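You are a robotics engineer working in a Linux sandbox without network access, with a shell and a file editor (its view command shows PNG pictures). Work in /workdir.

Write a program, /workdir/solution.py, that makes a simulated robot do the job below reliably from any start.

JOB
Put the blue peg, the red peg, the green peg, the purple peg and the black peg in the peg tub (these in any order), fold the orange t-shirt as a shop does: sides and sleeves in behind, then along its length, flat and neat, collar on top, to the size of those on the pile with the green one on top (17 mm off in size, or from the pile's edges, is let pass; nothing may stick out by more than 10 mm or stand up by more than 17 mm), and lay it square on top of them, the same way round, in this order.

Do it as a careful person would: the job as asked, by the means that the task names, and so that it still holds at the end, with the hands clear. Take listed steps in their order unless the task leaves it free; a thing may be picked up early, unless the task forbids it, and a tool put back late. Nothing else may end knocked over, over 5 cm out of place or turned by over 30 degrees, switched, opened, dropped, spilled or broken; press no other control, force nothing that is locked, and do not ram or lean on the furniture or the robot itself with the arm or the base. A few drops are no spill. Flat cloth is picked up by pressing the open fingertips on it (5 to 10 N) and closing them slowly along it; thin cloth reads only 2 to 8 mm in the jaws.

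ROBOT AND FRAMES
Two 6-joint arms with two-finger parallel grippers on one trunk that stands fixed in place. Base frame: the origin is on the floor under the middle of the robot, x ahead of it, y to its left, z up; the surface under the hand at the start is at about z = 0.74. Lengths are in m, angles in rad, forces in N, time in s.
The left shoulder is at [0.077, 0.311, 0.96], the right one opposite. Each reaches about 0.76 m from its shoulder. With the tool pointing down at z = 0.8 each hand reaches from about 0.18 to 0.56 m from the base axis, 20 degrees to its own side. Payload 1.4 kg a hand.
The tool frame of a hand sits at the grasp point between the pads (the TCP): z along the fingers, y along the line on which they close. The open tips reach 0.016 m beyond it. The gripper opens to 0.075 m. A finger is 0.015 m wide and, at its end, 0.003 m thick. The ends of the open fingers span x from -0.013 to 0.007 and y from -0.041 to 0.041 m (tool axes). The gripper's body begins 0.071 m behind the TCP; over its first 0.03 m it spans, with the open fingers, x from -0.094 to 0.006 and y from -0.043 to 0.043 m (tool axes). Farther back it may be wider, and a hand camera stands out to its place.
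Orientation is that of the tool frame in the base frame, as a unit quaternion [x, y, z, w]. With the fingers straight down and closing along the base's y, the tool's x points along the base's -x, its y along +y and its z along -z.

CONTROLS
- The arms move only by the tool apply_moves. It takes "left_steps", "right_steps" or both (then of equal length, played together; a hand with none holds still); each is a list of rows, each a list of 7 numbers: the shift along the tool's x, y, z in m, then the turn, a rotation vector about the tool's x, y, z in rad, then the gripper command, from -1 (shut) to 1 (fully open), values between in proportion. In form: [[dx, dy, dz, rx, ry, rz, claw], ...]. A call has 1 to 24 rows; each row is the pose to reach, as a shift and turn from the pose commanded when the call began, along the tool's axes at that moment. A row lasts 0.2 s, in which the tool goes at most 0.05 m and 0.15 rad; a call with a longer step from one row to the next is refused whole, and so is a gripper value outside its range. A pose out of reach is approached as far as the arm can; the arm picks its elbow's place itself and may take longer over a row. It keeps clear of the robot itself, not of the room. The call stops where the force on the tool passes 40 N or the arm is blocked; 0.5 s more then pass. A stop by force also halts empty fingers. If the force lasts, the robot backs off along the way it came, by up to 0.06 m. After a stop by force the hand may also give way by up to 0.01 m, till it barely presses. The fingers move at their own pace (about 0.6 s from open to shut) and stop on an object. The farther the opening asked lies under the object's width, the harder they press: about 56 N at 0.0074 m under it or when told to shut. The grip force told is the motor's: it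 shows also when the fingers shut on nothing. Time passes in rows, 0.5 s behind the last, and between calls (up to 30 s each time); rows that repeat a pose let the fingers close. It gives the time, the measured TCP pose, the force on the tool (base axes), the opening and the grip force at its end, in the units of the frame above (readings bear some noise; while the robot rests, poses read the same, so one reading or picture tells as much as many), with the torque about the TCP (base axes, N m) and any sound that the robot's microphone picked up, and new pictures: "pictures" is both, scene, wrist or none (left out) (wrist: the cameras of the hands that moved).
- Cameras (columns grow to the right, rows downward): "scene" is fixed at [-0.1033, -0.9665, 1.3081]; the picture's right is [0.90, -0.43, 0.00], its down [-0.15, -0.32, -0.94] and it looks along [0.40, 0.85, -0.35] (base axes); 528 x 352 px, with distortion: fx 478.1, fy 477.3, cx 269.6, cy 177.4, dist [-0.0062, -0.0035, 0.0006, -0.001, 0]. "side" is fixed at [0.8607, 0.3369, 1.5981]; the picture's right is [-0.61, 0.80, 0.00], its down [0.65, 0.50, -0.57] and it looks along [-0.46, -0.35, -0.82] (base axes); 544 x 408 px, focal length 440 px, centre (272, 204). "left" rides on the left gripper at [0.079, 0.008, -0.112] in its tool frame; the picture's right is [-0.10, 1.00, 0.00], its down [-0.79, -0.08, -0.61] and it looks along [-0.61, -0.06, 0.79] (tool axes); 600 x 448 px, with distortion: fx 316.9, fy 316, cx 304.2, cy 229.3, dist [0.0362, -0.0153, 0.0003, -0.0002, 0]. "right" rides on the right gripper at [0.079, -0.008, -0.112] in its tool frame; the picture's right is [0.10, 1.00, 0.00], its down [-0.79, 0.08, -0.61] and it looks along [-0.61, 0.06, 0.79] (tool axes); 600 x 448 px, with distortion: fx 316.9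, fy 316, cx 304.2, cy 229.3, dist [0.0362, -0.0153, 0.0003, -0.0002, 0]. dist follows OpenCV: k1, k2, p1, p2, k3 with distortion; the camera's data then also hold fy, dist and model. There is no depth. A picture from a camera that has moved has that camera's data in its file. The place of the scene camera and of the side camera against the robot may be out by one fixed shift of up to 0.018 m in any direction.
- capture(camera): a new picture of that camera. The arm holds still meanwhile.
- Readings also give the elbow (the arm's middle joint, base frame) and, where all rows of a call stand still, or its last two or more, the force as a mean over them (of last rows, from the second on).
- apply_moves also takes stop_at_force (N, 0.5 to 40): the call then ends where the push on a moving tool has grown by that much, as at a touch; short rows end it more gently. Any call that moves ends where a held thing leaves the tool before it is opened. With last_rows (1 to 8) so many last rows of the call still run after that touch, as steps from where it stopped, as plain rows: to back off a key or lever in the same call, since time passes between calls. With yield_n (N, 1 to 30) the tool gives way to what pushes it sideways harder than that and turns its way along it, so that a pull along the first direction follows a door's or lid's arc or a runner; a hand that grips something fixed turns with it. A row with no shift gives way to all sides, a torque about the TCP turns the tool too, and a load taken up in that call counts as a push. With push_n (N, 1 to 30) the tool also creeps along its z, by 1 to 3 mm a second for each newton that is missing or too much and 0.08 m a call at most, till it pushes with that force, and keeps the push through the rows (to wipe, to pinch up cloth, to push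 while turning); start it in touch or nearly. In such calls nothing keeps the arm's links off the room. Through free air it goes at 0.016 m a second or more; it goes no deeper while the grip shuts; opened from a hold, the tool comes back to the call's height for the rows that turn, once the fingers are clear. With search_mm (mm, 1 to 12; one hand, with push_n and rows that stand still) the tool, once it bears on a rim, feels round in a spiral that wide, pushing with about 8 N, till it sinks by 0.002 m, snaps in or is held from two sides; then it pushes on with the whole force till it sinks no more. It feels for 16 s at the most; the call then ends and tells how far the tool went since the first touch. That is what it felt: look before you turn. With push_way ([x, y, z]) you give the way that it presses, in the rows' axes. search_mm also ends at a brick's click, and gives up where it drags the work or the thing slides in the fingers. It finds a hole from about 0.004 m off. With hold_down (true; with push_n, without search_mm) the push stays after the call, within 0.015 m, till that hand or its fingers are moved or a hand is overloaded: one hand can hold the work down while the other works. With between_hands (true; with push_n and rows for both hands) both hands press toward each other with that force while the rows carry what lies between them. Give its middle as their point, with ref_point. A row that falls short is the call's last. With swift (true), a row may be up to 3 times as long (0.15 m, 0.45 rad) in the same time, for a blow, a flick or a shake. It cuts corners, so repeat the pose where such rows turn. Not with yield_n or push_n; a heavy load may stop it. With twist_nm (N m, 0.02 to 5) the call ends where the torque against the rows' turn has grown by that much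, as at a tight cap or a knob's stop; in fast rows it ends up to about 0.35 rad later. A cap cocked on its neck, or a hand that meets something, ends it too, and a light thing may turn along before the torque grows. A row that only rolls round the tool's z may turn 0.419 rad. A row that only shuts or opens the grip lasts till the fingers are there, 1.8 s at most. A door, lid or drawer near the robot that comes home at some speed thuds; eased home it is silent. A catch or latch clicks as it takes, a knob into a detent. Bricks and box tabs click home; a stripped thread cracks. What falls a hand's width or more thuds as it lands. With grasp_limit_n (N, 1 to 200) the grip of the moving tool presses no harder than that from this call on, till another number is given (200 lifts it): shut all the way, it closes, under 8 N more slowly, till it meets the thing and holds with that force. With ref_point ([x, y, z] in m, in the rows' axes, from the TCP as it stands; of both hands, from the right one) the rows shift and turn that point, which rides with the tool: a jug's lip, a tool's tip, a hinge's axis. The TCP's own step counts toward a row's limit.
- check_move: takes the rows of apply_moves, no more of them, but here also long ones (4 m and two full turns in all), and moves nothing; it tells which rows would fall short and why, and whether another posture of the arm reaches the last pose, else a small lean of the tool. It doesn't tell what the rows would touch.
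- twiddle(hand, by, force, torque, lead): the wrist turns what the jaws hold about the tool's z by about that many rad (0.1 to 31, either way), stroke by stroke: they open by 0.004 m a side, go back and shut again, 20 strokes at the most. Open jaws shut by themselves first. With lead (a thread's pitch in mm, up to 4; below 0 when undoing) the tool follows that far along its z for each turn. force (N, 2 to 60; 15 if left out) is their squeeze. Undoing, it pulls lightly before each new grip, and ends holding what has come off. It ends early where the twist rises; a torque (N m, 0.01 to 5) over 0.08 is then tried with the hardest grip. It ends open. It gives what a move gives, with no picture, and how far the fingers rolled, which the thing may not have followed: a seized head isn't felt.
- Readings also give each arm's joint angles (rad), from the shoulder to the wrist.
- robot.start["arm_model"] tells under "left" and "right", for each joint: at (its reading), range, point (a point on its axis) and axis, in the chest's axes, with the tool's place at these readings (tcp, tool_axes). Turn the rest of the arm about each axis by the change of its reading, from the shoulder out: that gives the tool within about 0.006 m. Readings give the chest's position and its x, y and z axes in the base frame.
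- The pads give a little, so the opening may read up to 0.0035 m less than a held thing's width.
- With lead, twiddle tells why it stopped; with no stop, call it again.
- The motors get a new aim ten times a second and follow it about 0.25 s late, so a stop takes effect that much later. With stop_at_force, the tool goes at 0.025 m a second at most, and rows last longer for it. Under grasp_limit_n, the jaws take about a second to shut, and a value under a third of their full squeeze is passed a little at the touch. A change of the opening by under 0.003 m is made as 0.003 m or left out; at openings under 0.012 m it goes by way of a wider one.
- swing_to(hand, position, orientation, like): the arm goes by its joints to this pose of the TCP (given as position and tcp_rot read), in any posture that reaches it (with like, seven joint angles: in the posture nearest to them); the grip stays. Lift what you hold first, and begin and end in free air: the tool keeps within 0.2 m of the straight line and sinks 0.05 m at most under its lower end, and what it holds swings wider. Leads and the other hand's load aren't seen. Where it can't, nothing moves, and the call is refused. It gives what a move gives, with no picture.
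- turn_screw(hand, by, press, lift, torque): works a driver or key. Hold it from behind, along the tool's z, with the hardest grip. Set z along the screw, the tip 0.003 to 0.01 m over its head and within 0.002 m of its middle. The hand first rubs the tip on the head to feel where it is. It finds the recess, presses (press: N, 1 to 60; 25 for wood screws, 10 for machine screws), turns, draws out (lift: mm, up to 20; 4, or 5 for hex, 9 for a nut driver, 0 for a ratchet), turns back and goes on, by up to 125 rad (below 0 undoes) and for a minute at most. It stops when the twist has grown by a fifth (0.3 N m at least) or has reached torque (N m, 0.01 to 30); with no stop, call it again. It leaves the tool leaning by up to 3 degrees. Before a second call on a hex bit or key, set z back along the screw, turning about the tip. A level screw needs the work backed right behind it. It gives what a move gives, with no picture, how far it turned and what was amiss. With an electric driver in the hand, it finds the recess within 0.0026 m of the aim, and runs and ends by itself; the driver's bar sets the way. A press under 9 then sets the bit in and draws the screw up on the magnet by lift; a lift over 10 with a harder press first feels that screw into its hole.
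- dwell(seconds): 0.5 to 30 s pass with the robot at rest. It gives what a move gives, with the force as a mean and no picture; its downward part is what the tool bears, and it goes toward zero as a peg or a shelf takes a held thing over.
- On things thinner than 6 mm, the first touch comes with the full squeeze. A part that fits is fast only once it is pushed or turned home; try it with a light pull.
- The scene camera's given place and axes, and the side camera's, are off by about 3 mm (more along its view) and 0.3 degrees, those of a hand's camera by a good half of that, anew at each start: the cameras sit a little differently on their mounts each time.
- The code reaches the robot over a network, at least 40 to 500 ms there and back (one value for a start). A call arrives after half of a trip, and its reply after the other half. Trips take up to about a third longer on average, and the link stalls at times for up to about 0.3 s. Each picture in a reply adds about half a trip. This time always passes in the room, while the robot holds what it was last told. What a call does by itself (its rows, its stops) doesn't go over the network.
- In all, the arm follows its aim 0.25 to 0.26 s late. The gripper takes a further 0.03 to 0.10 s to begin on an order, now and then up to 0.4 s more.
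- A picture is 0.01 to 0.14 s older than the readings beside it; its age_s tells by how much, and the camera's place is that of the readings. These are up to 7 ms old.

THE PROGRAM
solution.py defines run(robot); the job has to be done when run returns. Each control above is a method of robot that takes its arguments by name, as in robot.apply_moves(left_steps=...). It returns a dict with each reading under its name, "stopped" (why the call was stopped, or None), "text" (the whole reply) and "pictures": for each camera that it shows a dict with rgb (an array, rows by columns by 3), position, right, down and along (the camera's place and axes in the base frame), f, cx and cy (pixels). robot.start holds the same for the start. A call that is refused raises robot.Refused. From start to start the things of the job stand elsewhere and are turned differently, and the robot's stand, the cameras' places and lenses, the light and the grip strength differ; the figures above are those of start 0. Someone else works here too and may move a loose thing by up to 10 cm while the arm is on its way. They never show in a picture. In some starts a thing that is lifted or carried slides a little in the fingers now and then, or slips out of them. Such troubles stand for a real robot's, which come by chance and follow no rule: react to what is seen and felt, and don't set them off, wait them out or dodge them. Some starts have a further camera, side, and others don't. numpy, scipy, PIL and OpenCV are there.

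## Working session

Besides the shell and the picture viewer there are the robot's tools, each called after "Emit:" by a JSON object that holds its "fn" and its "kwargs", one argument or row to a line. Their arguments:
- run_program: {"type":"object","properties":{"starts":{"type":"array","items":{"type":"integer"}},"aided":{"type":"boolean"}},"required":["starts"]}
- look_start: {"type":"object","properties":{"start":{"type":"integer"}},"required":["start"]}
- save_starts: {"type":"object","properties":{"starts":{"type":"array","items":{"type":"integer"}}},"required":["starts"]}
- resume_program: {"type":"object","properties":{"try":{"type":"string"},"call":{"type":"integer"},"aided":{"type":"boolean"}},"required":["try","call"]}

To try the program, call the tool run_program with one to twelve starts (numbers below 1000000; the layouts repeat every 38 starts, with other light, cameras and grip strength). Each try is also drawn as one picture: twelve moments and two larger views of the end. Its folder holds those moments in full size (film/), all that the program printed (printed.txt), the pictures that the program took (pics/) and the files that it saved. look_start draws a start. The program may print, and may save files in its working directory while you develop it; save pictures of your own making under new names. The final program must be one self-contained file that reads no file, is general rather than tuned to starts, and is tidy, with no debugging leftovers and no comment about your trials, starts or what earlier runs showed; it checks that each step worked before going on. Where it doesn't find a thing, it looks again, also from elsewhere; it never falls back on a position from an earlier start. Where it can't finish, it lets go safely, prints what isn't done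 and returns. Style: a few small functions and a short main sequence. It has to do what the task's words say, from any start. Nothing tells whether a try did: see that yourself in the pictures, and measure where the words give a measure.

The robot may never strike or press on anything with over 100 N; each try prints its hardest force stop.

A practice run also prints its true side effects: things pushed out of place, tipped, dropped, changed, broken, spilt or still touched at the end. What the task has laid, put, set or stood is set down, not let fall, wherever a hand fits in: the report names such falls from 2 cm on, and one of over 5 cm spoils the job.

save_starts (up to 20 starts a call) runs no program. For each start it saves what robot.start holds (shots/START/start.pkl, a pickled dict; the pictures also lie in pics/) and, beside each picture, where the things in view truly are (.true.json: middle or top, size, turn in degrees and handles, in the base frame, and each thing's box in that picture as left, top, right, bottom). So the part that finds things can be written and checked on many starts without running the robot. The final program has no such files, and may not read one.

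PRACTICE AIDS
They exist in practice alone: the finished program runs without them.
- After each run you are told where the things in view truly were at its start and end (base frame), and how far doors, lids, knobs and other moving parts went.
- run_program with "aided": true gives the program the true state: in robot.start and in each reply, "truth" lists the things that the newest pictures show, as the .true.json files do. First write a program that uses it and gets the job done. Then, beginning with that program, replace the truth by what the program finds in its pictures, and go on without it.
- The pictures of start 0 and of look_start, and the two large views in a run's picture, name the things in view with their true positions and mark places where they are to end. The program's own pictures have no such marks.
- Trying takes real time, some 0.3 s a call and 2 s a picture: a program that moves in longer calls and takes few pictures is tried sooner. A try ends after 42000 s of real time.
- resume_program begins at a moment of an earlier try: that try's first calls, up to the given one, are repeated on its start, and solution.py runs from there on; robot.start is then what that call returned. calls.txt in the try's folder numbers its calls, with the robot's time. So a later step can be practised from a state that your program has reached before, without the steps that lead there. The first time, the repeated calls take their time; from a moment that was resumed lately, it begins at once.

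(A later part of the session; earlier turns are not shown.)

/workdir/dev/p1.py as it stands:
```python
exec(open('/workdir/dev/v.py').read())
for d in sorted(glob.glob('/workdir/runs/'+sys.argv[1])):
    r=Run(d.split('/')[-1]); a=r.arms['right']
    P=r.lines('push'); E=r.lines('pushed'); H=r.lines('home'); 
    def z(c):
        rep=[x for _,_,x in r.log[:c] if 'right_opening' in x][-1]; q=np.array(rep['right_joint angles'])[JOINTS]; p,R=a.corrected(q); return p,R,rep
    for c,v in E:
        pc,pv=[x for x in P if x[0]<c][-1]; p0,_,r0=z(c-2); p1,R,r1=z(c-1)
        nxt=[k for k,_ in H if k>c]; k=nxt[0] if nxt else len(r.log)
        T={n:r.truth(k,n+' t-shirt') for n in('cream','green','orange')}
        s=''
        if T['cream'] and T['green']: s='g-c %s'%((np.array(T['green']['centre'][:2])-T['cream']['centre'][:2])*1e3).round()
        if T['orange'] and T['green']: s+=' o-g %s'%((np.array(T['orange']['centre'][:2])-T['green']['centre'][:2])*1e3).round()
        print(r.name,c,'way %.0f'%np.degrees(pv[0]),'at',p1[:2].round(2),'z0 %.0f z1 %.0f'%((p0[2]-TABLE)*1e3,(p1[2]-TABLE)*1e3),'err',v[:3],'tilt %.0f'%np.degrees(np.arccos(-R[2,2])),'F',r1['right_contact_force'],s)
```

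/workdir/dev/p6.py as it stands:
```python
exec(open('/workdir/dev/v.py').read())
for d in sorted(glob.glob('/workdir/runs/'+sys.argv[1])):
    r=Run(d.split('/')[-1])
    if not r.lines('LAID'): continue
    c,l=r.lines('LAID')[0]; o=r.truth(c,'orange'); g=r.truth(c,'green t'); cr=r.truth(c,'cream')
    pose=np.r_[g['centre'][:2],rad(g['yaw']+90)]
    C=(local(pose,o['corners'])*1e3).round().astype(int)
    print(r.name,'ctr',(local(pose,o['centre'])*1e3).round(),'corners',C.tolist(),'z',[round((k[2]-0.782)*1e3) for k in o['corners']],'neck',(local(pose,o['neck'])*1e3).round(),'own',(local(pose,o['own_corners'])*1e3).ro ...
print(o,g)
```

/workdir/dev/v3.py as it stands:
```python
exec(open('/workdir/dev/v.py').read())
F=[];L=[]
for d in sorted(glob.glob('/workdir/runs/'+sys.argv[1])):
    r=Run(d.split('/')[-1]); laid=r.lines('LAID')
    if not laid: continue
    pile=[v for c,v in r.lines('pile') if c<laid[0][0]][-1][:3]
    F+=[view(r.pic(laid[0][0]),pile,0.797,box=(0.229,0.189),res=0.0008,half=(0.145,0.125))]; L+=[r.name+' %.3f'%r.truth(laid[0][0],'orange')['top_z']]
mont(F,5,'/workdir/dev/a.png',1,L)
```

Emit:
{"fn": "run_program", "kwargs": {
  "starts": [158,159,160,166,167,170,171,172,178,181,183,184],
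  "aided": true
}}

```text
start 158: the program ran to its end; ended at 661 s after 364 calls; force stops 0; side effects: none; picture: runs/020_start158/film.png
truly, at the start (base frame, m): blue peg middle [0.321, 0.248, 0.748], turned -122.0 degrees; peg tub top [0.539, 0.09, 0.744], turned 144.0 degrees; red peg middle [0.284, 0.149, 0.748], turned -12.0 degrees; green peg middle [0.29, 0.002, 0.748], turned 25.0 degrees; purple peg middle [0.288, 0.081, 0.748], turned 8.0 degrees; black peg middle [0.382, 0.119, 0.748], turned -9.0 degrees; orange t-shirt middle [0.429, -0.283, 0.742], its own corners (two of the hem, then the upper outer ends) [[0.195, -0.446, 0.742], [0.2, -0.113, 0.742], [0.548, -0.033, 0.743], [0.539, -0.538, 0.743]], the middle of its top edge [0.632, -0.287, 0.742], 100% lying open; peg tub middle [0.539, 0.09, 0.77], turned -126.0 degrees
truly, at the end (base frame, m): blue peg middle [0.543, 0.088, 0.784], turned 155.0 degrees; peg tub top [0.542, 0.093, 0.744], turned 145.0 degrees; red peg middle [0.546, 0.073, 0.768], turned -22.0 degrees; green peg middle [0.545, 0.109, 0.768], turned 157.0 degrees; purple peg middle [0.553, 0.108, 0.752], turned -32.0 degrees; black peg middle [0.543, 0.077, 0.752], turned -30.0 degrees; orange t-shirt middle [0.488, -0.696, 0.794], its own corners (two of the hem, then the upper outer ends) [[0.563, -0.683, 0.801], [0.572, -0.782, 0.786], [0.547, -0.647, 0.797], [0.512, -0.769, 0.798]], the middle of its top edge [0.597, -0.719, 0.783], 27% lying open; peg tub middle [0.542, 0.093, 0.77], turned -125.0 degrees; folded green t-shirt middle [0.495, -0.7, 0.771], turned -108.0 degrees; folded cream t-shirt middle [0.493, -0.694, 0.75], turned -108.0 degrees

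start 159: the program ran to its end; ended at 587 s after 334 calls; force stops 0; side effects: none; picture: runs/020_start159/film.png
truly, at the start (base frame, m): blue peg middle [0.387, 0.311, 0.748], turned 35.0 degrees; peg tub top [0.617, 0.174, 0.744], turned 141.0 degrees; red peg middle [0.281, 0.211, 0.748], turned 4.0 degrees; green peg middle [0.351, 0.026, 0.748], turned 151.0 degrees; purple peg middle [0.379, 0.233, 0.748], turned 1.0 degrees; black peg middle [0.287, 0.123, 0.748], turned -78.0 degrees; orange t-shirt middle [0.486, -0.19, 0.742], its own corners (two of the hem, then the upper outer ends) [[0.251, -0.352, 0.742], [0.258, -0.019, 0.742], [0.606, 0.059, 0.743], [0.595, -0.445, 0.743]], the middle of its top edge [0.689, -0.195, 0.742], 100% lying open; peg tub middle [0.617, 0.174, 0.77], turned -129.0 degrees
truly, at the end (base frame, m): blue peg middle [0.624, 0.169, 0.784], turned -14.0 degrees; peg tub top [0.619, 0.173, 0.744], turned 141.0 degrees; red peg middle [0.617, 0.187, 0.768], turned -7.0 degrees; green peg middle [0.636, 0.178, 0.752], turned 152.0 degrees; purple peg middle [0.608, 0.151, 0.752], turned -43.0 degrees; black peg middle [0.635, 0.157, 0.768], turned 2.0 degrees; orange t-shirt middle [0.489, -0.574, 0.794], its own corners (two of the hem, then the upper outer ends) [[0.568, -0.524, 0.788], [0.6, -0.579, 0.786], [0.507, -0.5, 0.796], [0.553, -0.617, 0.797]], the middle of its top edge [0.587, -0.525, 0.783], 27% lying open; folded green t-shirt middle [0.486, -0.567, 0.771], turned -67.0 degrees; folded cream t-shirt middle [0.484, -0.565, 0.75], turned -70.0 degrees

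start 160: the program ran to its end; ended at 647 s after 361 calls; force stops 0; side effects: none; picture: runs/020_start160/film.png
truly, at the start (base frame, m): blue peg middle [0.43, 0.317, 0.748], turned -14.0 degrees; peg tub top [0.629, 0.205, 0.744], turned -162.0 degrees; red peg middle [0.305, 0.212, 0.748], turned -1.0 degrees; green peg middle [0.415, 0.109, 0.748], turned 31.0 degrees; purple peg middle [0.306, 0.135, 0.748], turned 2.0 degrees; black peg middle [0.466, 0.209, 0.748], turned 24.0 degrees; orange t-shirt middle [0.494, -0.157, 0.742], its own corners (two of the hem, then the upper outer ends) [[0.262, -0.322, 0.742], [0.263, 0.011, 0.742], [0.61, 0.094, 0.743], [0.607, -0.41, 0.743]], the middle of its top edge [0.697, -0.158, 0.742], 100% lying open; peg tub middle [0.629, 0.205, 0.77], turned -72.0 degrees
truly, at the end (base frame, m): blue peg middle [0.634, 0.22, 0.752], turned 31.0 degrees; peg tub top [0.629, 0.205, 0.744], turned -162.0 degrees; red peg middle [0.654, 0.188, 0.768], turned -4.0 degrees; green peg middle [0.65, 0.206, 0.784], turned -7.0 degrees; purple peg middle [0.644, 0.22, 0.768], turned -15.0 degrees; black peg middle [0.638, 0.185, 0.752], turned 15.0 degrees; orange t-shirt middle [0.423, -0.618, 0.794], its own corners (two of the hem, then the upper outer ends) [[0.499, -0.635, 0.791], [0.485, -0.706, 0.786], [0.494, -0.587, 0.801], [0.427, -0.696, 0.797]], the middle of its top edge [0.531, -0.661, 0.781], 27% lying open; folded green t-shirt middle [0.424, -0.615, 0.771], turned -120.0 degrees; folded cream t-shirt middle [0.424, -0.608, 0.75], turned -122.0 degrees

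start 166: the program ran to its end; ended at 755 s after 488 calls; force stops 11, the hardest at 51 N; side effects: wj pile was pushed out of place; blue peg was let fall 4 cm into its place; picture: runs/020_start166/film.png
truly, at the start (base frame, m): blue peg middle [0.249, 0.293, 0.748], turned 9.0 degrees; peg tub top [0.584, 0.183, 0.744], turned -172.0 degrees; red peg middle [0.381, 0.076, 0.748], turned -34.0 degrees; green peg middle [0.281, 0.191, 0.748], turned 163.0 degrees; purple peg middle [0.446, 0.272, 0.748], turned -17.0 degrees; black peg middle [0.389, 0.149, 0.748], turned -8.0 degrees; orange t-shirt middle [0.479, -0.184, 0.742], its own corners (two of the hem, then the upper outer ends) [[0.249, -0.352, 0.742], [0.246, -0.019, 0.742], [0.592, 0.069, 0.743], [0.594, -0.435, 0.742]], the middle of its top edge [0.682, -0.183, 0.742], 100% lying open; peg tub middle [0.584, 0.183, 0.77], turned -82.0 degrees
truly, at the end (base frame, m): blue peg middle [0.596, 0.182, 0.765], turned -7.0 degrees; red peg middle [0.581, 0.146, 0.755], turned -15.0 degrees; green peg middle [0.6, 0.213, 0.774], turned 152.0 degrees; purple peg middle [0.587, 0.167, 0.752], turned -14.0 degrees; black peg middle [0.593, 0.204, 0.755], turned 4.0 degrees; orange t-shirt middle [0.423, -0.448, 0.798], its own corners (two of the hem, then the upper outer ends) [[0.488, -0.407, 0.792], [0.516, -0.447, 0.787], [0.451, -0.37, 0.798], [0.491, -0.494, 0.795]], the middle of its top edge [0.53, -0.414, 0.779], 24% lying open; folded green t-shirt middle [0.421, -0.451, 0.771], turned -73.0 degrees; folded cream t-shirt middle [0.42, -0.444, 0.75], turned -76.0 degrees; peg tub middle [0.584, 0.183, 0.77], turned -82.0 degrees
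Not done: lay it square on the pile (the pile is not back in its place).

start 167: the program ran to its end; ended at 620 s after 369 calls; force stops 0; side effects: none; picture: runs/020_start167/film.png
truly, at the start (base frame, m): blue peg middle [0.216, 0.368, 0.748], turned -170.0 degrees; peg tub top [0.537, 0.226, 0.744], turned 148.0 degrees; red peg middle [0.205, 0.262, 0.748], turned 12.0 degrees; green peg middle [0.219, 0.155, 0.748], turned -8.0 degrees; purple peg middle [0.32, 0.298, 0.748], turned -3.0 degrees; black peg middle [0.319, 0.094, 0.748], turned 22.0 degrees; orange t-shirt middle [0.427, -0.107, 0.742], its own corners (two of the hem, then the upper outer ends) [[0.189, -0.265, 0.742], [0.202, 0.068, 0.742], [0.551, 0.14, 0.743], [0.532, -0.364, 0.743]], the middle of its top edge [0.63, -0.115, 0.742], 100% lying open; peg tub middle [0.537, 0.226, 0.77], turned -122.0 degrees
truly, at the end (base frame, m): blue peg middle [0.549, 0.234, 0.768], turned 170.0 degrees; peg tub top [0.537, 0.226, 0.744], turned 148.0 degrees; red peg middle [0.532, 0.206, 0.768], turned -7.0 degrees; green peg middle [0.558, 0.235, 0.752], turned -30.0 degrees; purple peg middle [0.536, 0.209, 0.752], turned -29.0 degrees; black peg middle [0.538, 0.222, 0.784], turned -9.0 degrees; orange t-shirt middle [0.371, -0.588, 0.795], its own corners (two of the hem, then the upper outer ends) [[0.48, -0.534, 0.783], [0.451, -0.646, 0.787], [0.385, -0.528, 0.794], [0.445, -0.631, 0.795]], the middle of its top edge [0.483, -0.6, 0.775], 26% lying open; folded green t-shirt middle [0.364, -0.585, 0.771], turned -89.0 degrees; folded cream t-shirt middle [0.364, -0.582, 0.75], turned -92.0 degrees; peg tub middle [0.537, 0.226, 0.77], turned -122.0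 degrees
Not done: lay it square on the pile (the shirt measures [0.236 0.184] m and lies up to 0.018 m off the pile's edges).

start 170: the program ran to its end; ended at 668 s after 384 calls; force stops 0; side effects: red peg was let fall 4 cm into its place; picture: runs/020_start170/film.png
truly, at the start (base frame, m): blue peg middle [0.453, 0.229, 0.748], turned -17.0 degrees; peg tub top [0.606, 0.103, 0.744], turned 149.0 degrees; red peg middle [0.321, 0.088, 0.748], turned -3.0 degrees; green peg middle [0.343, -0.002, 0.748], turned -30.0 degrees; purple peg middle [0.437, 0.131, 0.748], turned 3.0 degrees; black peg middle [0.437, 0.004, 0.748], turned -2.0 degrees; orange t-shirt middle [0.527, -0.284, 0.742], its own corners (two of the hem, then the upper outer ends) [[0.295, -0.451, 0.742], [0.296, -0.118, 0.742], [0.642, -0.032, 0.743], [0.642, -0.537, 0.743]], the middle of its top edge [0.73, -0.284, 0.742], 100% lying open; peg tub middle [0.606, 0.103, 0.77], turned -121.0 degrees
truly, at the end (base frame, m): blue peg middle [0.609, 0.097, 0.771], turned -27.0 degrees; peg tub top [0.609, 0.101, 0.744], turned 149.0 degrees; red peg middle [0.587, 0.063, 0.755], turned -20.0 degrees; green peg middle [0.628, 0.131, 0.755], turned -23.0 degrees; purple peg middle [0.609, 0.091, 0.752], turned -19.0 degrees; black peg middle [0.617, 0.109, 0.755], turned -16.0 degrees; orange t-shirt middle [0.428, -0.716, 0.794], its own corners (two of the hem, then the upper outer ends) [[0.536, -0.704, 0.786], [0.506, -0.775, 0.79], [0.479, -0.669, 0.793], [0.433, -0.796, 0.797]], the middle of its top edge [0.534, -0.756, 0.783], 26% lying open; folded green t-shirt middle [0.437, -0.714, 0.771], turned -107.0 degrees; folded cream t-shirt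 middle [0.438, -0.71, 0.75], turned -109.0 degrees

start 171: the program ran to its end; ended at 827 s after 471 calls; force stops 9, the hardest at 46 N; side effects: wj pile was pushed out of place; picture: runs/020_start171/film.png
truly, at the start (base frame, m): blue peg middle [0.431, 0.2, 0.748], turned 21.0 degrees; peg tub top [0.656, 0.11, 0.744], turned 176.0 degrees; red peg middle [0.409, -0.027, 0.748], turned -31.0 degrees; green peg middle [0.301, 0.045, 0.748], turned 25.0 degrees; purple peg middle [0.51, 0.058, 0.748], turned 17.0 degrees; black peg middle [0.407, 0.061, 0.748], turned 105.0 degrees; orange t-shirt middle [0.551, -0.266, 0.742], its own corners (two of the hem, then the upper outer ends) [[0.325, -0.44, 0.742], [0.314, -0.108, 0.742], [0.657, -0.01, 0.743], [0.674, -0.514, 0.743]], the middle of its top edge [0.754, -0.259, 0.742], 100% lying open; peg tub middle [0.656, 0.11, 0.77], turned -94.0 degrees
truly, at the end (base frame, m): blue peg middle [0.663, 0.143, 0.755], turned 0.0 degrees; peg tub top [0.656, 0.11, 0.744], turned 176.0 degrees; red peg middle [0.652, 0.117, 0.755], turned -1.0 degrees; green peg middle [0.647, 0.113, 0.774], turned -22.0 degrees; purple peg middle [0.654, 0.071, 0.752], turned -12.0 degrees; black peg middle [0.658, 0.097, 0.755], turned -177.0 degrees; orange t-shirt middle [0.415, -0.422, 0.796], its own corners (two of the hem, then the upper outer ends) [[0.467, -0.342, 0.785], [0.529, -0.451, 0.796], [0.371, -0.355, 0.787], [0.466, -0.462, 0.797]], the middle of its top edge [0.528, -0.353, 0.782], 28% lying open; folded green t-shirt middle [0.431, -0.425, 0.771], turned -71.0 degrees; folded cream t-shirt middle [0.429, -0.421, 0.75], turned -73.0 degrees
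Not done: lay it square on the pile (the pile is not back in its place).

start 172: the program ran to its end; ended at 599 s after 343 calls; force stops 1, the hardest at 40 N; side effects: none; picture: runs/020_start172/film.png
truly, at the start (base frame, m): blue peg middle [0.321, 0.304, 0.748], turned -24.0 degrees; peg tub top [0.535, 0.185, 0.744], turned 160.0 degrees; red peg middle [0.38, 0.116, 0.748], turned 25.0 degrees; green peg middle [0.253, 0.184, 0.748], turned -41.0 degrees; purple peg middle [0.362, 0.23, 0.748], turned -16.0 degrees; black peg middle [0.364, 0.053, 0.748], turned -6.0 degrees; orange t-shirt middle [0.495, -0.196, 0.742], its own corners (two of the hem, then the upper outer ends) [[0.266, -0.366, 0.742], [0.261, -0.033, 0.742], [0.606, 0.058, 0.743], [0.613, -0.447, 0.743]], the middle of its top edge [0.698, -0.193, 0.742], 100% lying open; peg tub middle [0.535, 0.185, 0.77], turned -110.0 degrees
truly, at the end (base frame, m): blue peg middle [0.548, 0.182, 0.784], turned -12.0 degrees; red peg middle [0.541, 0.167, 0.752], turned -22.0 degrees; green peg middle [0.542, 0.196, 0.768], turned -17.0 degrees; purple peg middle [0.551, 0.193, 0.752], turned -14.0 degrees; black peg middle [0.536, 0.168, 0.768], turned -12.0 degrees; orange t-shirt middle [0.521, -0.63, 0.795], its own corners (two of the hem, then the upper outer ends) [[0.608, -0.586, 0.792], [0.632, -0.651, 0.786], [0.546, -0.563, 0.792], [0.578, -0.682, 0.802]], the middle of its top edge [0.629, -0.602, 0.783], 26% lying open; peg tub middle [0.535, 0.185, 0.77], turned -110.0 degrees; folded green t-shirt middle [0.525, -0.622, 0.771], turned -74.0 degrees; folded cream t-shirt middle [0.525, -0.614, 0.75], turned -76.0 degrees

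start 178: the program ran to its end; ended at 783 s after 427 calls; force stops 0; side effects: none; picture: runs/020_start178/film.png
truly, at the start (base frame, m): blue peg middle [0.311, 0.212, 0.748], turned 13.0 degrees; peg tub top [0.541, 0.076, 0.744], turned 152.0 degrees; red peg middle [0.362, 0.014, 0.748], turned 2.0 degrees; green peg middle [0.256, -0.035, 0.748], turned 178.0 degrees; purple peg middle [0.324, 0.142, 0.748], turned 18.0 degrees; black peg middle [0.279, 0.072, 0.748], turned -1.0 degrees; orange t-shirt middle [0.445, -0.3, 0.742], its own corners (two of the hem, then the upper outer ends) [[0.214, -0.467, 0.742], [0.213, -0.134, 0.742], [0.559, -0.048, 0.743], [0.558, -0.552, 0.742]], the middle of its top edge [0.648, -0.3, 0.742], 100% lying open; peg tub middle [0.541, 0.076, 0.77], turned -118.0 degrees
truly, at the end (base frame, m): blue peg middle [0.541, 0.077, 0.784], turned -24.0 degrees; peg tub top [0.541, 0.076, 0.744], turned 152.0 degrees; red peg middle [0.534, 0.059, 0.752], turned -23.0 degrees; green peg middle [0.544, 0.081, 0.768], turned 152.0 degrees; purple peg middle [0.546, 0.092, 0.752], turned -24.0 degrees; black peg middle [0.526, 0.062, 0.768], turned -24.0 degrees; orange t-shirt middle [0.441, -0.773, 0.795], its own corners (two of the hem, then the upper outer ends) [[0.561, -0.779, 0.79], [0.501, -0.85, 0.787], [0.508, -0.736, 0.793], [0.454, -0.858, 0.802]], the middle of its top edge [0.531, -0.836, 0.783], 25% lying open; folded cream t-shirt middle [0.473, -0.692, 0.75], turned -111.0 degrees; peg tub middle [0.541, 0.076, 0.77], turned -118.0 degrees

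start 181: the program ran to its end; ended at 580 s after 345 calls; force stops 1, the hardest at 44 N; side effects: red peg was let fall 2 cm into its place; picture: runs/020_start181/film.png
truly, at the start (base frame, m): blue peg middle [0.287, 0.274, 0.748], turned 2.0 degrees; peg tub top [0.619, 0.186, 0.744], turned 149.0 degrees; red peg middle [0.245, 0.198, 0.748], turned -4.0 degrees; green peg middle [0.276, 0.066, 0.748], turned -24.0 degrees; purple peg middle [0.428, 0.263, 0.748], turned 9.0 degrees; black peg middle [0.417, 0.172, 0.748], turned 123.0 degrees; orange t-shirt middle [0.508, -0.202, 0.742], its own corners (two of the hem, then the upper outer ends) [[0.275, -0.367, 0.742], [0.278, -0.034, 0.742], [0.625, 0.049, 0.743], [0.621, -0.456, 0.743]], the middle of its top edge [0.711, -0.204, 0.742], 100% lying open; peg tub middle [0.619, 0.186, 0.77], turned -121.0 degrees
truly, at the end (base frame, m): blue peg middle [0.604, 0.172, 0.768], turned -12.0 degrees; peg tub top [0.615, 0.19, 0.744], turned 151.0 degrees; red peg middle [0.621, 0.188, 0.784], turned 2.0 degrees; green peg middle [0.614, 0.197, 0.768], turned -5.0 degrees; purple peg middle [0.6, 0.174, 0.752], turned -40.0 degrees; black peg middle [0.609, 0.211, 0.752], turned 158.0 degrees; orange t-shirt middle [0.43, -0.579, 0.797], its own corners (two of the hem, then the upper outer ends) [[0.537, -0.585, 0.792], [0.5, -0.635, 0.79], [0.482, -0.533, 0.797], [0.451, -0.655, 0.802]], the middle of its top edge [0.534, -0.605, 0.787], 25% lying open; folded green t-shirt middle [0.433, -0.578, 0.771], turned -109.0 degrees; folded cream t-shirt middle [0.433, -0.566, 0.75], turned -109.0 degrees; peg tub middle [0.615, 0.19, 0.77], turned -119.0 degrees

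start 183: the program ran to its end; ended at 646 s after 338 calls; force stops 0; side effects: none; picture: runs/020_start183/film.png
truly, at the start (base frame, m): blue peg middle [0.345, 0.2, 0.748], turned -172.0 degrees; peg tub top [0.611, 0.075, 0.744], turned 154.0 degrees; red peg middle [0.426, -0.008, 0.748], turned 28.0 degrees; green peg middle [0.325, -0.087, 0.748], turned -12.0 degrees; purple peg middle [0.455, 0.189, 0.748], turned -3.0 degrees; black peg middle [0.451, 0.081, 0.748], turned 25.0 degrees; orange t-shirt middle [0.511, -0.296, 0.742], its own corners (two of the hem, then the upper outer ends) [[0.274, -0.455, 0.742], [0.285, -0.122, 0.742], [0.635, -0.048, 0.743], [0.616, -0.552, 0.742]], the middle of its top edge [0.714, -0.304, 0.742], 100% lying open; peg tub middle [0.611, 0.075, 0.77], turned -116.0 degrees
truly, at the end (base frame, m): blue peg middle [0.625, 0.085, 0.773], turned 160.0 degrees; red peg middle [0.608, 0.06, 0.768], turned -22.0 degrees; green peg middle [0.612, 0.072, 0.787], turned -23.0 degrees; purple peg middle [0.63, 0.085, 0.755], turned -22.0 degrees; black peg middle [0.616, 0.059, 0.752], turned -35.0 degrees; orange t-shirt middle [0.502, -0.732, 0.794], its own corners (two of the hem, then the upper outer ends) [[0.599, -0.709, 0.785], [0.585, -0.789, 0.786], [0.57, -0.678, 0.8], [0.534, -0.805, 0.802]], the middle of its top edge [0.616, -0.761, 0.782], 26% lying open

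start 184: the program ran to its end; ended at 646 s after 360 calls; force stops 0; side effects: wj pile was pushed out of place; picture: runs/020_start184/film.png
truly, at the start (base frame, m): blue peg middle [0.344, 0.38, 0.748], turned 136.0 degrees; peg tub top [0.62, 0.234, 0.744], turned 168.0 degrees; red peg middle [0.319, 0.256, 0.748], turned 11.0 degrees; green peg middle [0.329, 0.129, 0.748], turned 8.0 degrees; purple peg middle [0.336, 0.2, 0.748], turned -3.0 degrees; black peg middle [0.432, 0.205, 0.748], turned 14.0 degrees; orange t-shirt middle [0.487, -0.12, 0.742], its own corners (two of the hem, then the upper outer ends) [[0.256, -0.287, 0.742], [0.255, 0.046, 0.742], [0.601, 0.133, 0.743], [0.602, -0.372, 0.743]], the middle of its top edge [0.69, -0.12, 0.742], 100% lying open; peg tub middle [0.62, 0.234, 0.77], turned -102.0 degrees
truly, at the end (base frame, m): blue peg middle [0.614, 0.229, 0.78], turned 169.0 degrees; peg tub top [0.62, 0.234, 0.744], turned 168.0 degrees; red peg middle [0.627, 0.207, 0.768], turned -5.0 degrees; green peg middle [0.624, 0.244, 0.768], turned 0.0 degrees; purple peg middle [0.625, 0.247, 0.752], turned -8.0 degrees; black peg middle [0.624, 0.215, 0.752], turned -8.0 degrees; orange t-shirt middle [0.578, -0.482, 0.794], its own corners (two of the hem, then the upper outer ends) [[0.671, -0.464, 0.787], [0.658, -0.534, 0.786], [0.63, -0.42, 0.799], [0.608, -0.554, 0.806]], the middle of its top edge [0.688, -0.501, 0.767], 26% lying open; folded green t-shirt middle [0.567, -0.472, 0.771], turned -96.0 degrees; folded cream t-shirt middle [0.566, -0.473, 0.75], turned -97.0 degrees; peg tub middle [0.62, 0.234, 0.77], turned -102.0 degrees
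Not done: lay it square on the pile (the shirt measures [0.22  0.181] m and lies up to 0.070 m off the pile's edges).
```

```bash
cd /workdir; for d in runs/020_*; do echo "== $d"; grep -E "LAID|SQUARED|RETRY|STOPPED|SHORT|ASTRAY|NOT DONE|Traceback|Failed" $d/dev.txt | cut -c1-170; done
```

```text
== runs/020_start158
[133.6| 439] SHORT 76  row 1 (row 1: the arm would meet the robot's body; short by 0.015 m and 0.017 rad)
[554.9|5714] #305 LAID [-0.0018  0.0029] 5.2006 [0.2288 0.1876]
[572.5|5940] #315 SQUARED [-0.0002  0.0013] 4.7667 [0.2285 0.1885]
== runs/020_start159
[511.9|5168] #289 LAID [ 0.004  -0.0064] 1.2963 [0.2287 0.1873]
[537.4|5454] #305 SQUARED [ 0.0048 -0.0063] 0.9439 [0.2284 0.1877]
== runs/020_start160
[121.3| 384] SHORT 66  row 5 (row 5: the arm would meet the robot's body; short by 0.004 m and 0.0 rad)
[143.2| 475] SHORT 81  row 1 (row 1: the arm would meet the robot's body; short by 0.01 m and 0.017 rad)
[160.6| 533] SHORT 91  row 1 (row 1: the arm would meet the robot's body; short by 0.006 m and 0.0 rad)
[330.5|1718] SHORT 180  row 3 (row 3: the arm would meet the robot's body; short by 0.008 m and 0.017 rad)
[556.4|5595] #311 LAID [0.006  0.0006] 0.9318 [0.2281 0.1845]
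[581.4|5910] #326 SQUARED [ 0.0076 -0.0008] 0.5077 [0.2293 0.1857]
== runs/020_start166
[133.2| 417] SHORT 79  row 3 (row 3: the arm would meet the robot's body; short by 0.004 m and 0.0 rad)
[350.3|2628] STOPPED 195 stopped in row 4 (right hand): the force on the tool passed its limit at 44 N (the reading
[351.9|2706] STOPPED 198 stopped in row 3 (right hand): the force on the tool passed its limit at 51 N (the reading
[353.9|2799] #201 RETRY the shirt could not be pinched
[386.5|3070] STOPPED 220 stopped in row 2 (right hand): the force on the tool passed its limit at 50 N (the reading
[388.5|3129] #223 RETRY the shirt could not be pinched
[582.8|6013] #342 LAID [0.003  0.0047] 1.8617 [0.2206 0.1755]
[607.2|6408] #358 SQUARED [0.0042 0.0022] 1.942 [0.2195 0.1766]
[646.9|6652] STOPPED 382 stopped in row 1 (right hand): the force on the tool passed its limit at 42 N (the reading
[650.7|6664] STOPPED 386 stopped in row 2 (right hand): the force on the tool passed its limit at 50 N (the reading
[666.9|6723] STOPPED 401 stopped in row 2 (right hand): the force on the tool passed its limit at 45 N (the reading
[682.7|6780] STOPPED 416 stopped in row 2 (right hand): the force on the tool passed its limit at 45 N (the reading
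[697.8|6824] STOPPED 430 stopped in row 2 (right hand): the force on the tool passed its limit at 42 N (the reading
[713.1|6873] STOPPED 443 stopped in row 3 (right hand): the force on the tool passed its limit at 44 N (the reading
[728.6|6916] STOPPED 458 stopped in row 2 (right hand): the force on the tool passed its limit at 47 N (the reading
[744.6|6958] STOPPED 473 stopped in row 2 (right hand): the force on the tool passed its limit at 45 N (the reading
[751.2|6978] #481 NOT DONE ['lay it square on the pile'] the pile is not back in its place
== runs/020_start167
[534.5|5479] #319 LAID [0.0102 0.0019] -2.1086 [0.2374 0.1823]
[559.1|5811] #335 SQUARED [ 0.0114 -0.0012] -2.8878 [0.2357 0.1839]
[616.0|6293] #368 NOT DONE ['lay it square on the pile'] the shirt measures [0.236 0.184] m and lies up to 0.018 m off the pile's edges
== runs/020_start170
[ 63.3| 183] #32 ASTRAY [-0.073  -0.7262  1.4323 -5.9403  0.1331 -0.0988]
[ 65.5| 188] #34 ASTRAY [-0.0157 -0.6117 -0.1719 -5.9403  0.1331  0.0731]
[137.6| 469] SHORT 79  row 13 (row 13: the arm would meet the robot's body; short by 0.012 m and 0.0 rad)
[140.0| 478] SHORT 82  row 1 (row 1: the arm would meet the robot's body; short by 0.007 m and 0.0 rad)
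[556.8|5409] #323 LAID [0.0003 0.0022] -1.8208 [0.2264 0.1808]
[579.6|5590] #336 SQUARED [ 0.0017 -0.0013] -2.1288 [0.2281 0.1863]
== runs/020_start171
[173.2| 599] SHORT 90  row 1 (row 1: the arm would meet the robot's body; short by 0.006 m and 0.0 rad)
[192.4| 661] SHORT 100  row 1 (row 1: the arm would meet the robot's body; short by 0.011 m and 0.017 rad)
[289.8|1181] #148 RETRY a corner of the shirt is not where it should be
[319.4|1778] STOPPED 162 stopped in row 6 (right hand): the force on the tool passed its limit at 40 N (the reading
[348.6|2345] #178 RETRY the shirt could not be pinched
[349.6|2377] STOPPED 179 stopped in row 1 (right hand): the force on the tool passed its limit at 40 N (the reading
[625.9|6702] #329 LAID [0.0026 0.008 ] 3.318 [0.2377 0.1907]
[654.3|7062] #345 SQUARED [0.003  0.0041] 2.5362 [0.2393 0.1929]
[700.9|7353] STOPPED 372 stopped in row 3 (right hand): the force on the tool passed its limit at 42 N (the reading
[720.0|7419] STOPPED 387 stopped in row 3 (right hand): the force on the tool passed its limit at 42 N (the reading
[739.4|7479] STOPPED 402 stopped in row 3 (right hand): the force on the tool passed its limit at 42 N (the reading
[758.5|7534] STOPPED 417 stopped in row 3 (right hand): the force on the tool passed its limit at 43 N (the reading
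[777.7|7592] STOPPED 432 stopped in row 3 (right hand): the force on the tool passed its limit at 43 N (the reading
[796.8|7652] STOPPED 447 stopped in row 3 (right hand): the force on the tool passed its limit at 41 N (the reading
[816.1|7704] STOPPED 462 stopped in row 3 (right hand): the force on the tool passed its limit at 46 N (the reading
[824.2|7732] #470 NOT DONE ['lay it square on the pile'] the pile is not back in its place
== runs/020_start172
[236.0| 846] STOPPED 130 stopped in row 3 (right hand): the force on the tool passed its limit at 40 N (the reading
[512.4|5586] #289 LAID [-0.0005 -0.0049] -2.1023 [0.2313 0.181 ]
[536.3|5849] #303 SQUARED [ 0.0006 -0.007 ] -2.058 [0.2318 0.1829]
== runs/020_start178
[178.5| 623] STOPPED 96 stopped in row 11 (left hand): the arm was blocked; the commanded pose is now the measured
[297.0|1226] SHORT 159  row 7 (row 7: the arm would meet the robot's body; short by 0.005 m and 0.0 rad)
[435.4|3262] #234 RETRY the shirt could not be pinched
[662.2|6434] #362 LAID [ 0.0015 -0.0027] -1.8269 [0.2332 0.1732]
[681.6|6639] #375 SQUARED [ 0.0016 -0.0046] -2.0222 [0.2353 0.1749]
== runs/020_start181
[303.1|2188] STOPPED 175 stopped in row 2 (right hand): the force on the tool passed its limit at 44 N (the reading
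[305.8|2282] #178 RETRY the shirt could not be pinched
[494.1|5211] #295 LAID [0.0007 0.0033] -0.3209 [0.2241 0.1799]
[516.8|5382] #308 SQUARED [0.0021 0.0028] -0.1722 [0.2252 0.1817]
== runs/020_start183
[361.0|2860] #184 RETRY the shirt could not be pinched
[573.3|5890] #296 LAID [ 0.0006 -0.0027] -0.217 [0.2309 0.1835]
== runs/020_start184
[247.0| 954] SHORT 132  row 3 (row 3: the arm would meet the robot's body; short by 0.004 m and 0.0 rad)
[559.2|5857] #309 LAID [-0.0786 -0.0006] -3.8034 [0.4043 0.1843]
[588.0|6212] #325 SQUARED [ 0.0667 -0.0035] -3.3426 [0.2199 0.181 ]
[641.9|6603] #359 NOT DONE ['lay it square on the pile'] the shirt measures [0.22  0.181] m and lies up to 0.070 m off the pile's edges
```

```bash
cd /workdir; python dev/p1.py '020*' | cut -c1-220
```

```text
020_158 327 way -90 at [ 0.42 -0.34] z0 10 z1 9 err [-1.8, 2.3, -6.7] tilt 22 F [4.4, 2.6, -2.9] g-c [1. 2.] o-g [-7.  3.]
020_158 345 way -90 at [ 0.42 -0.55] z0 15 z1 15 err [8.8, -4.4, 13.8] tilt 23 F [-4.8, 4.7, 6.7] g-c [-1. -1.] o-g [-8.  2.]
020_158 359 way 0 at [ 0.38 -0.63] z0 18 z1 17 err [9.9, -10.0, 13.0] tilt 47 F [-4.5, 2.8, 5.4] g-c [ 2. -6.] o-g [-7.  4.]
020_159 316 way -90 at [ 0.37 -0.32] z0 8 z1 9 err [-4.8, 0.8, -3.3] tilt 21 F [2.9, 2.2, -1.3] g-c [ 1. -5.] o-g [ 3. -7.]
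020_159 329 way -90 at [ 0.45 -0.45] z0 11 z1 11 err [0.1, 1.9, -5.3] tilt 45 F [-4.2, 1.2, 1.7] g-c [ 2. -2.] o-g [ 3. -7.]
020_160 339 way -90 at [ 0.37 -0.33] z0 10 z1 9 err [-2.3, 1.2, -3.6] tilt 22 F [3.5, 1.7, -2.0] g-c [ 1. -5.] o-g [ 2. -3.]
020_160 355 way -90 at [ 0.52 -0.51] z0 10 z1 13 err [5.6, -1.5, 4.0] tilt 22 F [-5.1, 2.6, 3.5] g-c [ 0. -7.] o-g [-1. -3.]
020_166 372 way -90 at [ 0.37 -0.35] z0 8 z1 8 err [-5.9, -13.3, -1.3] tilt 23 F [2.9, 1.6, -1.5] g-c [ 1. -7.] o-g [2. 3.]
020_166 388 way -90 at [ 0.37 -0.34] z0 17 z1 17 err [-0.1, 0.4, -0.0] tilt 40 F [-0.4, -1.0, 1.2] g-c [ 1. -7.] o-g [2. 3.]
020_166 403 way -90 at [ 0.38 -0.34] z0 14 z1 15 err [-0.1, -0.3, 0.1] tilt 40 F [-2.9, -1.6, 0.8] g-c [ 1. -7.] o-g [2. 3.]
020_166 418 way -90 at [ 0.38 -0.34] z0 14 z1 14 err [-0.1, 0.1, -0.1] tilt 40 F [-1.6, -0.6, 0.2] g-c [ 1. -7.] o-g [2. 3.]
020_166 432 way -90 at [ 0.38 -0.33] z0 15 z1 15 err [0.0, 0.0, 0.0] tilt 41 F [-2.2, 0.0, 1.0] g-c [ 1. -7.] o-g [2. 3.]
020_166 445 way -90 at [ 0.38 -0.34] z0 14 z1 14 err [-0.7, -0.4, 0.3] tilt 37 F [-2.6, -1.0, 0.0] g-c [ 1. -7.] o-g [2. 3.]
020_166 460 way -90 at [ 0.38 -0.34] z0 14 z1 14 err [-0.2, 0.4, 0.8] tilt 40 F [-2.6, -1.2, 0.7] g-c [ 1. -7.] o-g [2. 3.]
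020_166 475 way -90 at [ 0.38 -0.34] z0 15 z1 15 err [0.4, 0.5, -0.2] tilt 40 F [-2.3, -0.9, 0.3] g-c [ 1. -7.] o-g [2. 3.]
020_167 346 way -90 at [ 0.44 -0.27] z0 9 z1 9 err [-1.1, 2.8, -5.3] tilt 22 F [5.0, 2.2, -1.5] g-c [ 1. -2.] o-g [ 6. -5.]
020_167 363 way -90 at [ 0.35 -0.47] z0 13 z1 14 err [1.1, -1.0, 4.4] tilt 23 F [3.1, 2.4, 1.4] g-c [ 0. -3.] o-g [ 7. -3.]
020_170 348 way -90 at [ 0.37 -0.32] z0 8 z1 9 err [-8.1, 0.6, -6.7] tilt 22 F [3.2, 2.4, -3.2] g-c [  0. -10.] o-g [-8. -5.]
020_170 363 way -90 at [ 0.44 -0.49] z0 14 z1 14 err [12.5, -0.0, 13.2] tilt 24 F [-3.8, 4.6, 7.9] g-c [ -1. -10.] o-g [-8. -6.]
020_170 378 way -90 at [ 0.5  -0.59] z0 9 z1 12 err [6.5, 1.9, 3.5] tilt 22 F [-5.4, 2.6, 1.3] g-c [-1. -4.] o-g [-9. -2.]
020_171 360 way -90 at [ 0.37 -0.31] z0 7 z1 7 err [0.5, -6.1, -1.5] tilt 22 F [1.9, 2.8, -1.8] g-c [ 2. -4.] o-g [-16.   3.]
020_171 374 way -90 at [ 0.38 -0.32] z0 11 z1 11 err [0.7, 0.9, 0.7] tilt 36 F [-2.9, 1.6, 6.6] g-c [ 2. -4.] o-g [-16.   3.]
020_171 389 way -90 at [ 0.38 -0.32] z0 10 z1 10 err [0.8, 0.7, 0.8] tilt 35 F [-2.7, 1.8, 6.7] g-c [ 2. -4.] o-g [-16.   3.]
020_171 404 way -90 at [ 0.38 -0.32] z0 11 z1 11 err [0.6, 1.0, 0.9] tilt 36 F [-1.8, 1.9, 7.5] g-c [ 2. -4.] o-g [-16.   3.]
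020_171 419 way -90 at [ 0.38 -0.31] z0 10 z1 11 err [0.6, 0.7, 0.8] tilt 35 F [-2.0, 1.4, 5.6] g-c [ 2. -4.] o-g [-16.   3.]
020_171 434 way -90 at [ 0.38 -0.31] z0 11 z1 11 err [-0.4, 0.2, 0.1] tilt 35 F [-2.8, 1.2, 5.2] g-c [ 2. -4.] o-g [-16.   3.]
020_171 449 way -90 at [ 0.38 -0.32] z0 11 z1 11 err [0.3, 0.7, 0.6] tilt 36 F [-3.0, 1.5, 7.1] g-c [ 2. -4.] o-g [-16.   3.]
020_171 464 way -90 at [ 0.38 -0.32] z0 11 z1 12 err [0.6, -1.9, 1.6] tilt 38 F [0.7, 0.6, 2.6] g-c [ 2. -4.] o-g [-16.   3.]
020_172 315 way -90 at [ 0.38 -0.32] z0 10 z1 9 err [-3.1, 0.2, -2.6] tilt 22 F [2.7, 3.0, -2.9] g-c [ 2. -3.] o-g [-3. -8.]
020_172 327 way -90 at [ 0.43 -0.42] z0 11 z1 11 err [-0.1, -0.2, -2.3] tilt 46 F [-3.0, 1.0, 2.5] g-c [1. 0.] o-g [-2. -9.]
020_172 338 way -90 at [ 0.52 -0.5 ] z0 18 z1 18 err [13.0, 0.8, 16.3] tilt 47 F [-3.8, 2.8, 5.0] g-c [ 0. -8.] o-g [-4. -8.]
020_178 387 way -90 at [ 0.39 -0.37] z0 13 z1 13 err [0.4, -0.3, 4.2] tilt 23 F [2.6, 4.0, 2.8] g-c [ 1. -6.] o-g [-5. -6.]
020_178 405 way -90 at [ 0.51 -0.57] z0 19 z1 19 err [7.8, -5.3, 17.5] tilt 24 F [-4.3, 3.9, 5.8] g-c [  6. -82.] o-g [-8. -7.]
020_178 419 way -90 at [ 0.53 -0.64] z0 17 z1 18 err [11.5, -9.3, 16.9] tilt 25 F [-5.5, 5.8, 7.7] g-c [-22. -77.] o-g [-10.  -4.]
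020_181 320 way -90 at [ 0.36 -0.29] z0 10 z1 9 err [-15.1, -5.9, -9.2] tilt 23 F [2.4, 2.3, -2.3] g-c [ 1. -6.] o-g [-2. -1.]
020_181 337 way -90 at [ 0.51 -0.47] z0 13 z1 15 err [2.2, -6.8, 14.2] tilt 25 F [-4.3, 2.8, 6.4] g-c [  0. -12.] o-g [-3. -1.]
020_183 308 way -90 at [ 0.41 -0.31] z0 10 z1 9 err [-1.0, 1.9, -4.2] tilt 22 F [2.7, 2.1, -1.3] g-c [-1. -7.] o-g [-4. -4.]
020_183 323 way -90 at [ 0.44 -0.53] z0 16 z1 17 err [12.8, -4.4, 14.1] tilt 48 F [-4.0, 3.5, 7.1] g-c [ 1. -7.] o-g [-3. -5.]
020_183 333 way -90 at [ 0.55 -0.6 ] z0 16 z1 19 err [14.8, 1.5, 18.0] tilt 46 F [-5.8, 3.7, 2.5] g-c [0. 1.] o-g [-5. -2.]
020_184 336 way -90 at [ 0.34 -0.3 ] z0 10 z1 8 err [-7.2, -0.3, -2.1] tilt 22 F [1.7, 3.0, -1.3] g-c [7. 2.] o-g [14.  5.]
020_184 353 way -90 at [ 0.63 -0.35] z0 18 z1 18 err [13.3, 6.6, 15.6] tilt 46 F [-7.1, -0.2, 4.0] g-c [1. 1.] o-g [ 11. -10.]
```

```bash
cd /workdir; python dev/v3.py '020*'; python dev/p6.py '020*' | cut -c1-260 | head -12
```

```text
020_158 ctr [-8.  2.] corners [[-100, -87], [108, -73], [99, 92], [-115, 71]] z [19, 20, 18, 16] neck [103.  14.] own [[60, 37], [98, -54], [35, 66], [37, -59]] cream [0. 4.] seen [-2.  3.]
020_159 ctr [ 1. -8.] corners [[-93, -88], [105, -96], [102, 88], [-99, 76]] z [17, 17, 5, 19] neck [110.   0.] own [[92, 8], [101, -56], [47, 54], [42, -73]] cream [-1.  3.] seen [ 4. -6.]
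020_160 ctr [ 1. -3.] corners [[-83, -92], [113, -83], [106, 94], [-103, 66]] z [18, 5, 7, 21] neck [116.  15.] own [[74, 21], [99, -47], [46, 60], [43, -67]] cream [-1.  3.] seen [6. 1.]
020_166 ctr [2. 3.] corners [[-84, -77], [115, -84], [107, 84], [-97, 62]] z [12, 4, 1, 18] neck [115.   5.] own [[76, 23], [92, -22], [51, 69], [54, -59]] cream [-1.  3.] seen [3. 5.]
020_167 ctr [ 7. -3.] corners [[-98, -89], [112, -86], [129, 81], [-81, 73]] z [11, -1, 17, 15] neck [118. -15.] own [[116, 48], [88, -60], [22, 57], [80, -46]] cream [0. 5.] seen [10.  2.]
020_170 ctr [-7. -4.] corners [[-104, -78], [90, -99], [109, 69], [-99, 80]] z [19, 13, 7, 15] neck [105. -11.] own [[92, 38], [84, -38], [28, 56], [22, -77]] cream [-1.  3.] seen [0. 2.]
020_171 ctr [-14.   9.] corners [[-69, -95], [130, -18], [94, 103], [-114, 79]] z [20, 0, -15, 13] neck [115.  36.] own [[59, 67], [85, -58], [-33, 83], [17, -38]] cream [-2.  3.] seen [3. 8.]
020_172 ctr [-5. -7.] corners [[-103, -82], [96, -98], [102, 79], [-105, 69]] z [29, 17, 14, 16] neck [107. -10.] own [[90, 12], [95, -58], [37, 51], [35, -72]] cream [1. 4.] seen [-0. -5.]
020_178 ctr [-6. -4.] corners [[-105, -60], [88, -101], [104, 77], [-101, 74]] z [26, 7, 11, 16] neck [101. -21.] own [[104, 43], [82, -47], [36, 59], [42, -75]] cream [1. 6.] seen [ 2. -3.]
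020_181 ctr [-2.  0.] corners [[-100, -76], [105, -79], [103, 88], [-101, 68]] z [18, 23, 12, 20] neck [105.   8.] own [[101, 30], [81, -31], [31, 60], [42, -64]] cream [-1.  3.] seen [1. 3.]
020_183 ctr [-5. -3.] corners [[-100, -79], [100, -98], [107, 80], [-103, 78]] z [26, -2, 6, 19] neck [113. -10.] own [[86, 37], [88, -44], [52, 63], [40, -68]] cream [1. 7.] seen [ 1. -3.]
020_184 ctr [ 6. -8.] corners [[106, -101], [124, 66], [-87, 78], [-101, -84]] z [-4, 5, 14, 19] neck [121. -14.] own [[100, 21], [95, -52], [53, 58], [45, -77]] cream [-1.  3.] seen [-79.  -1.]
```

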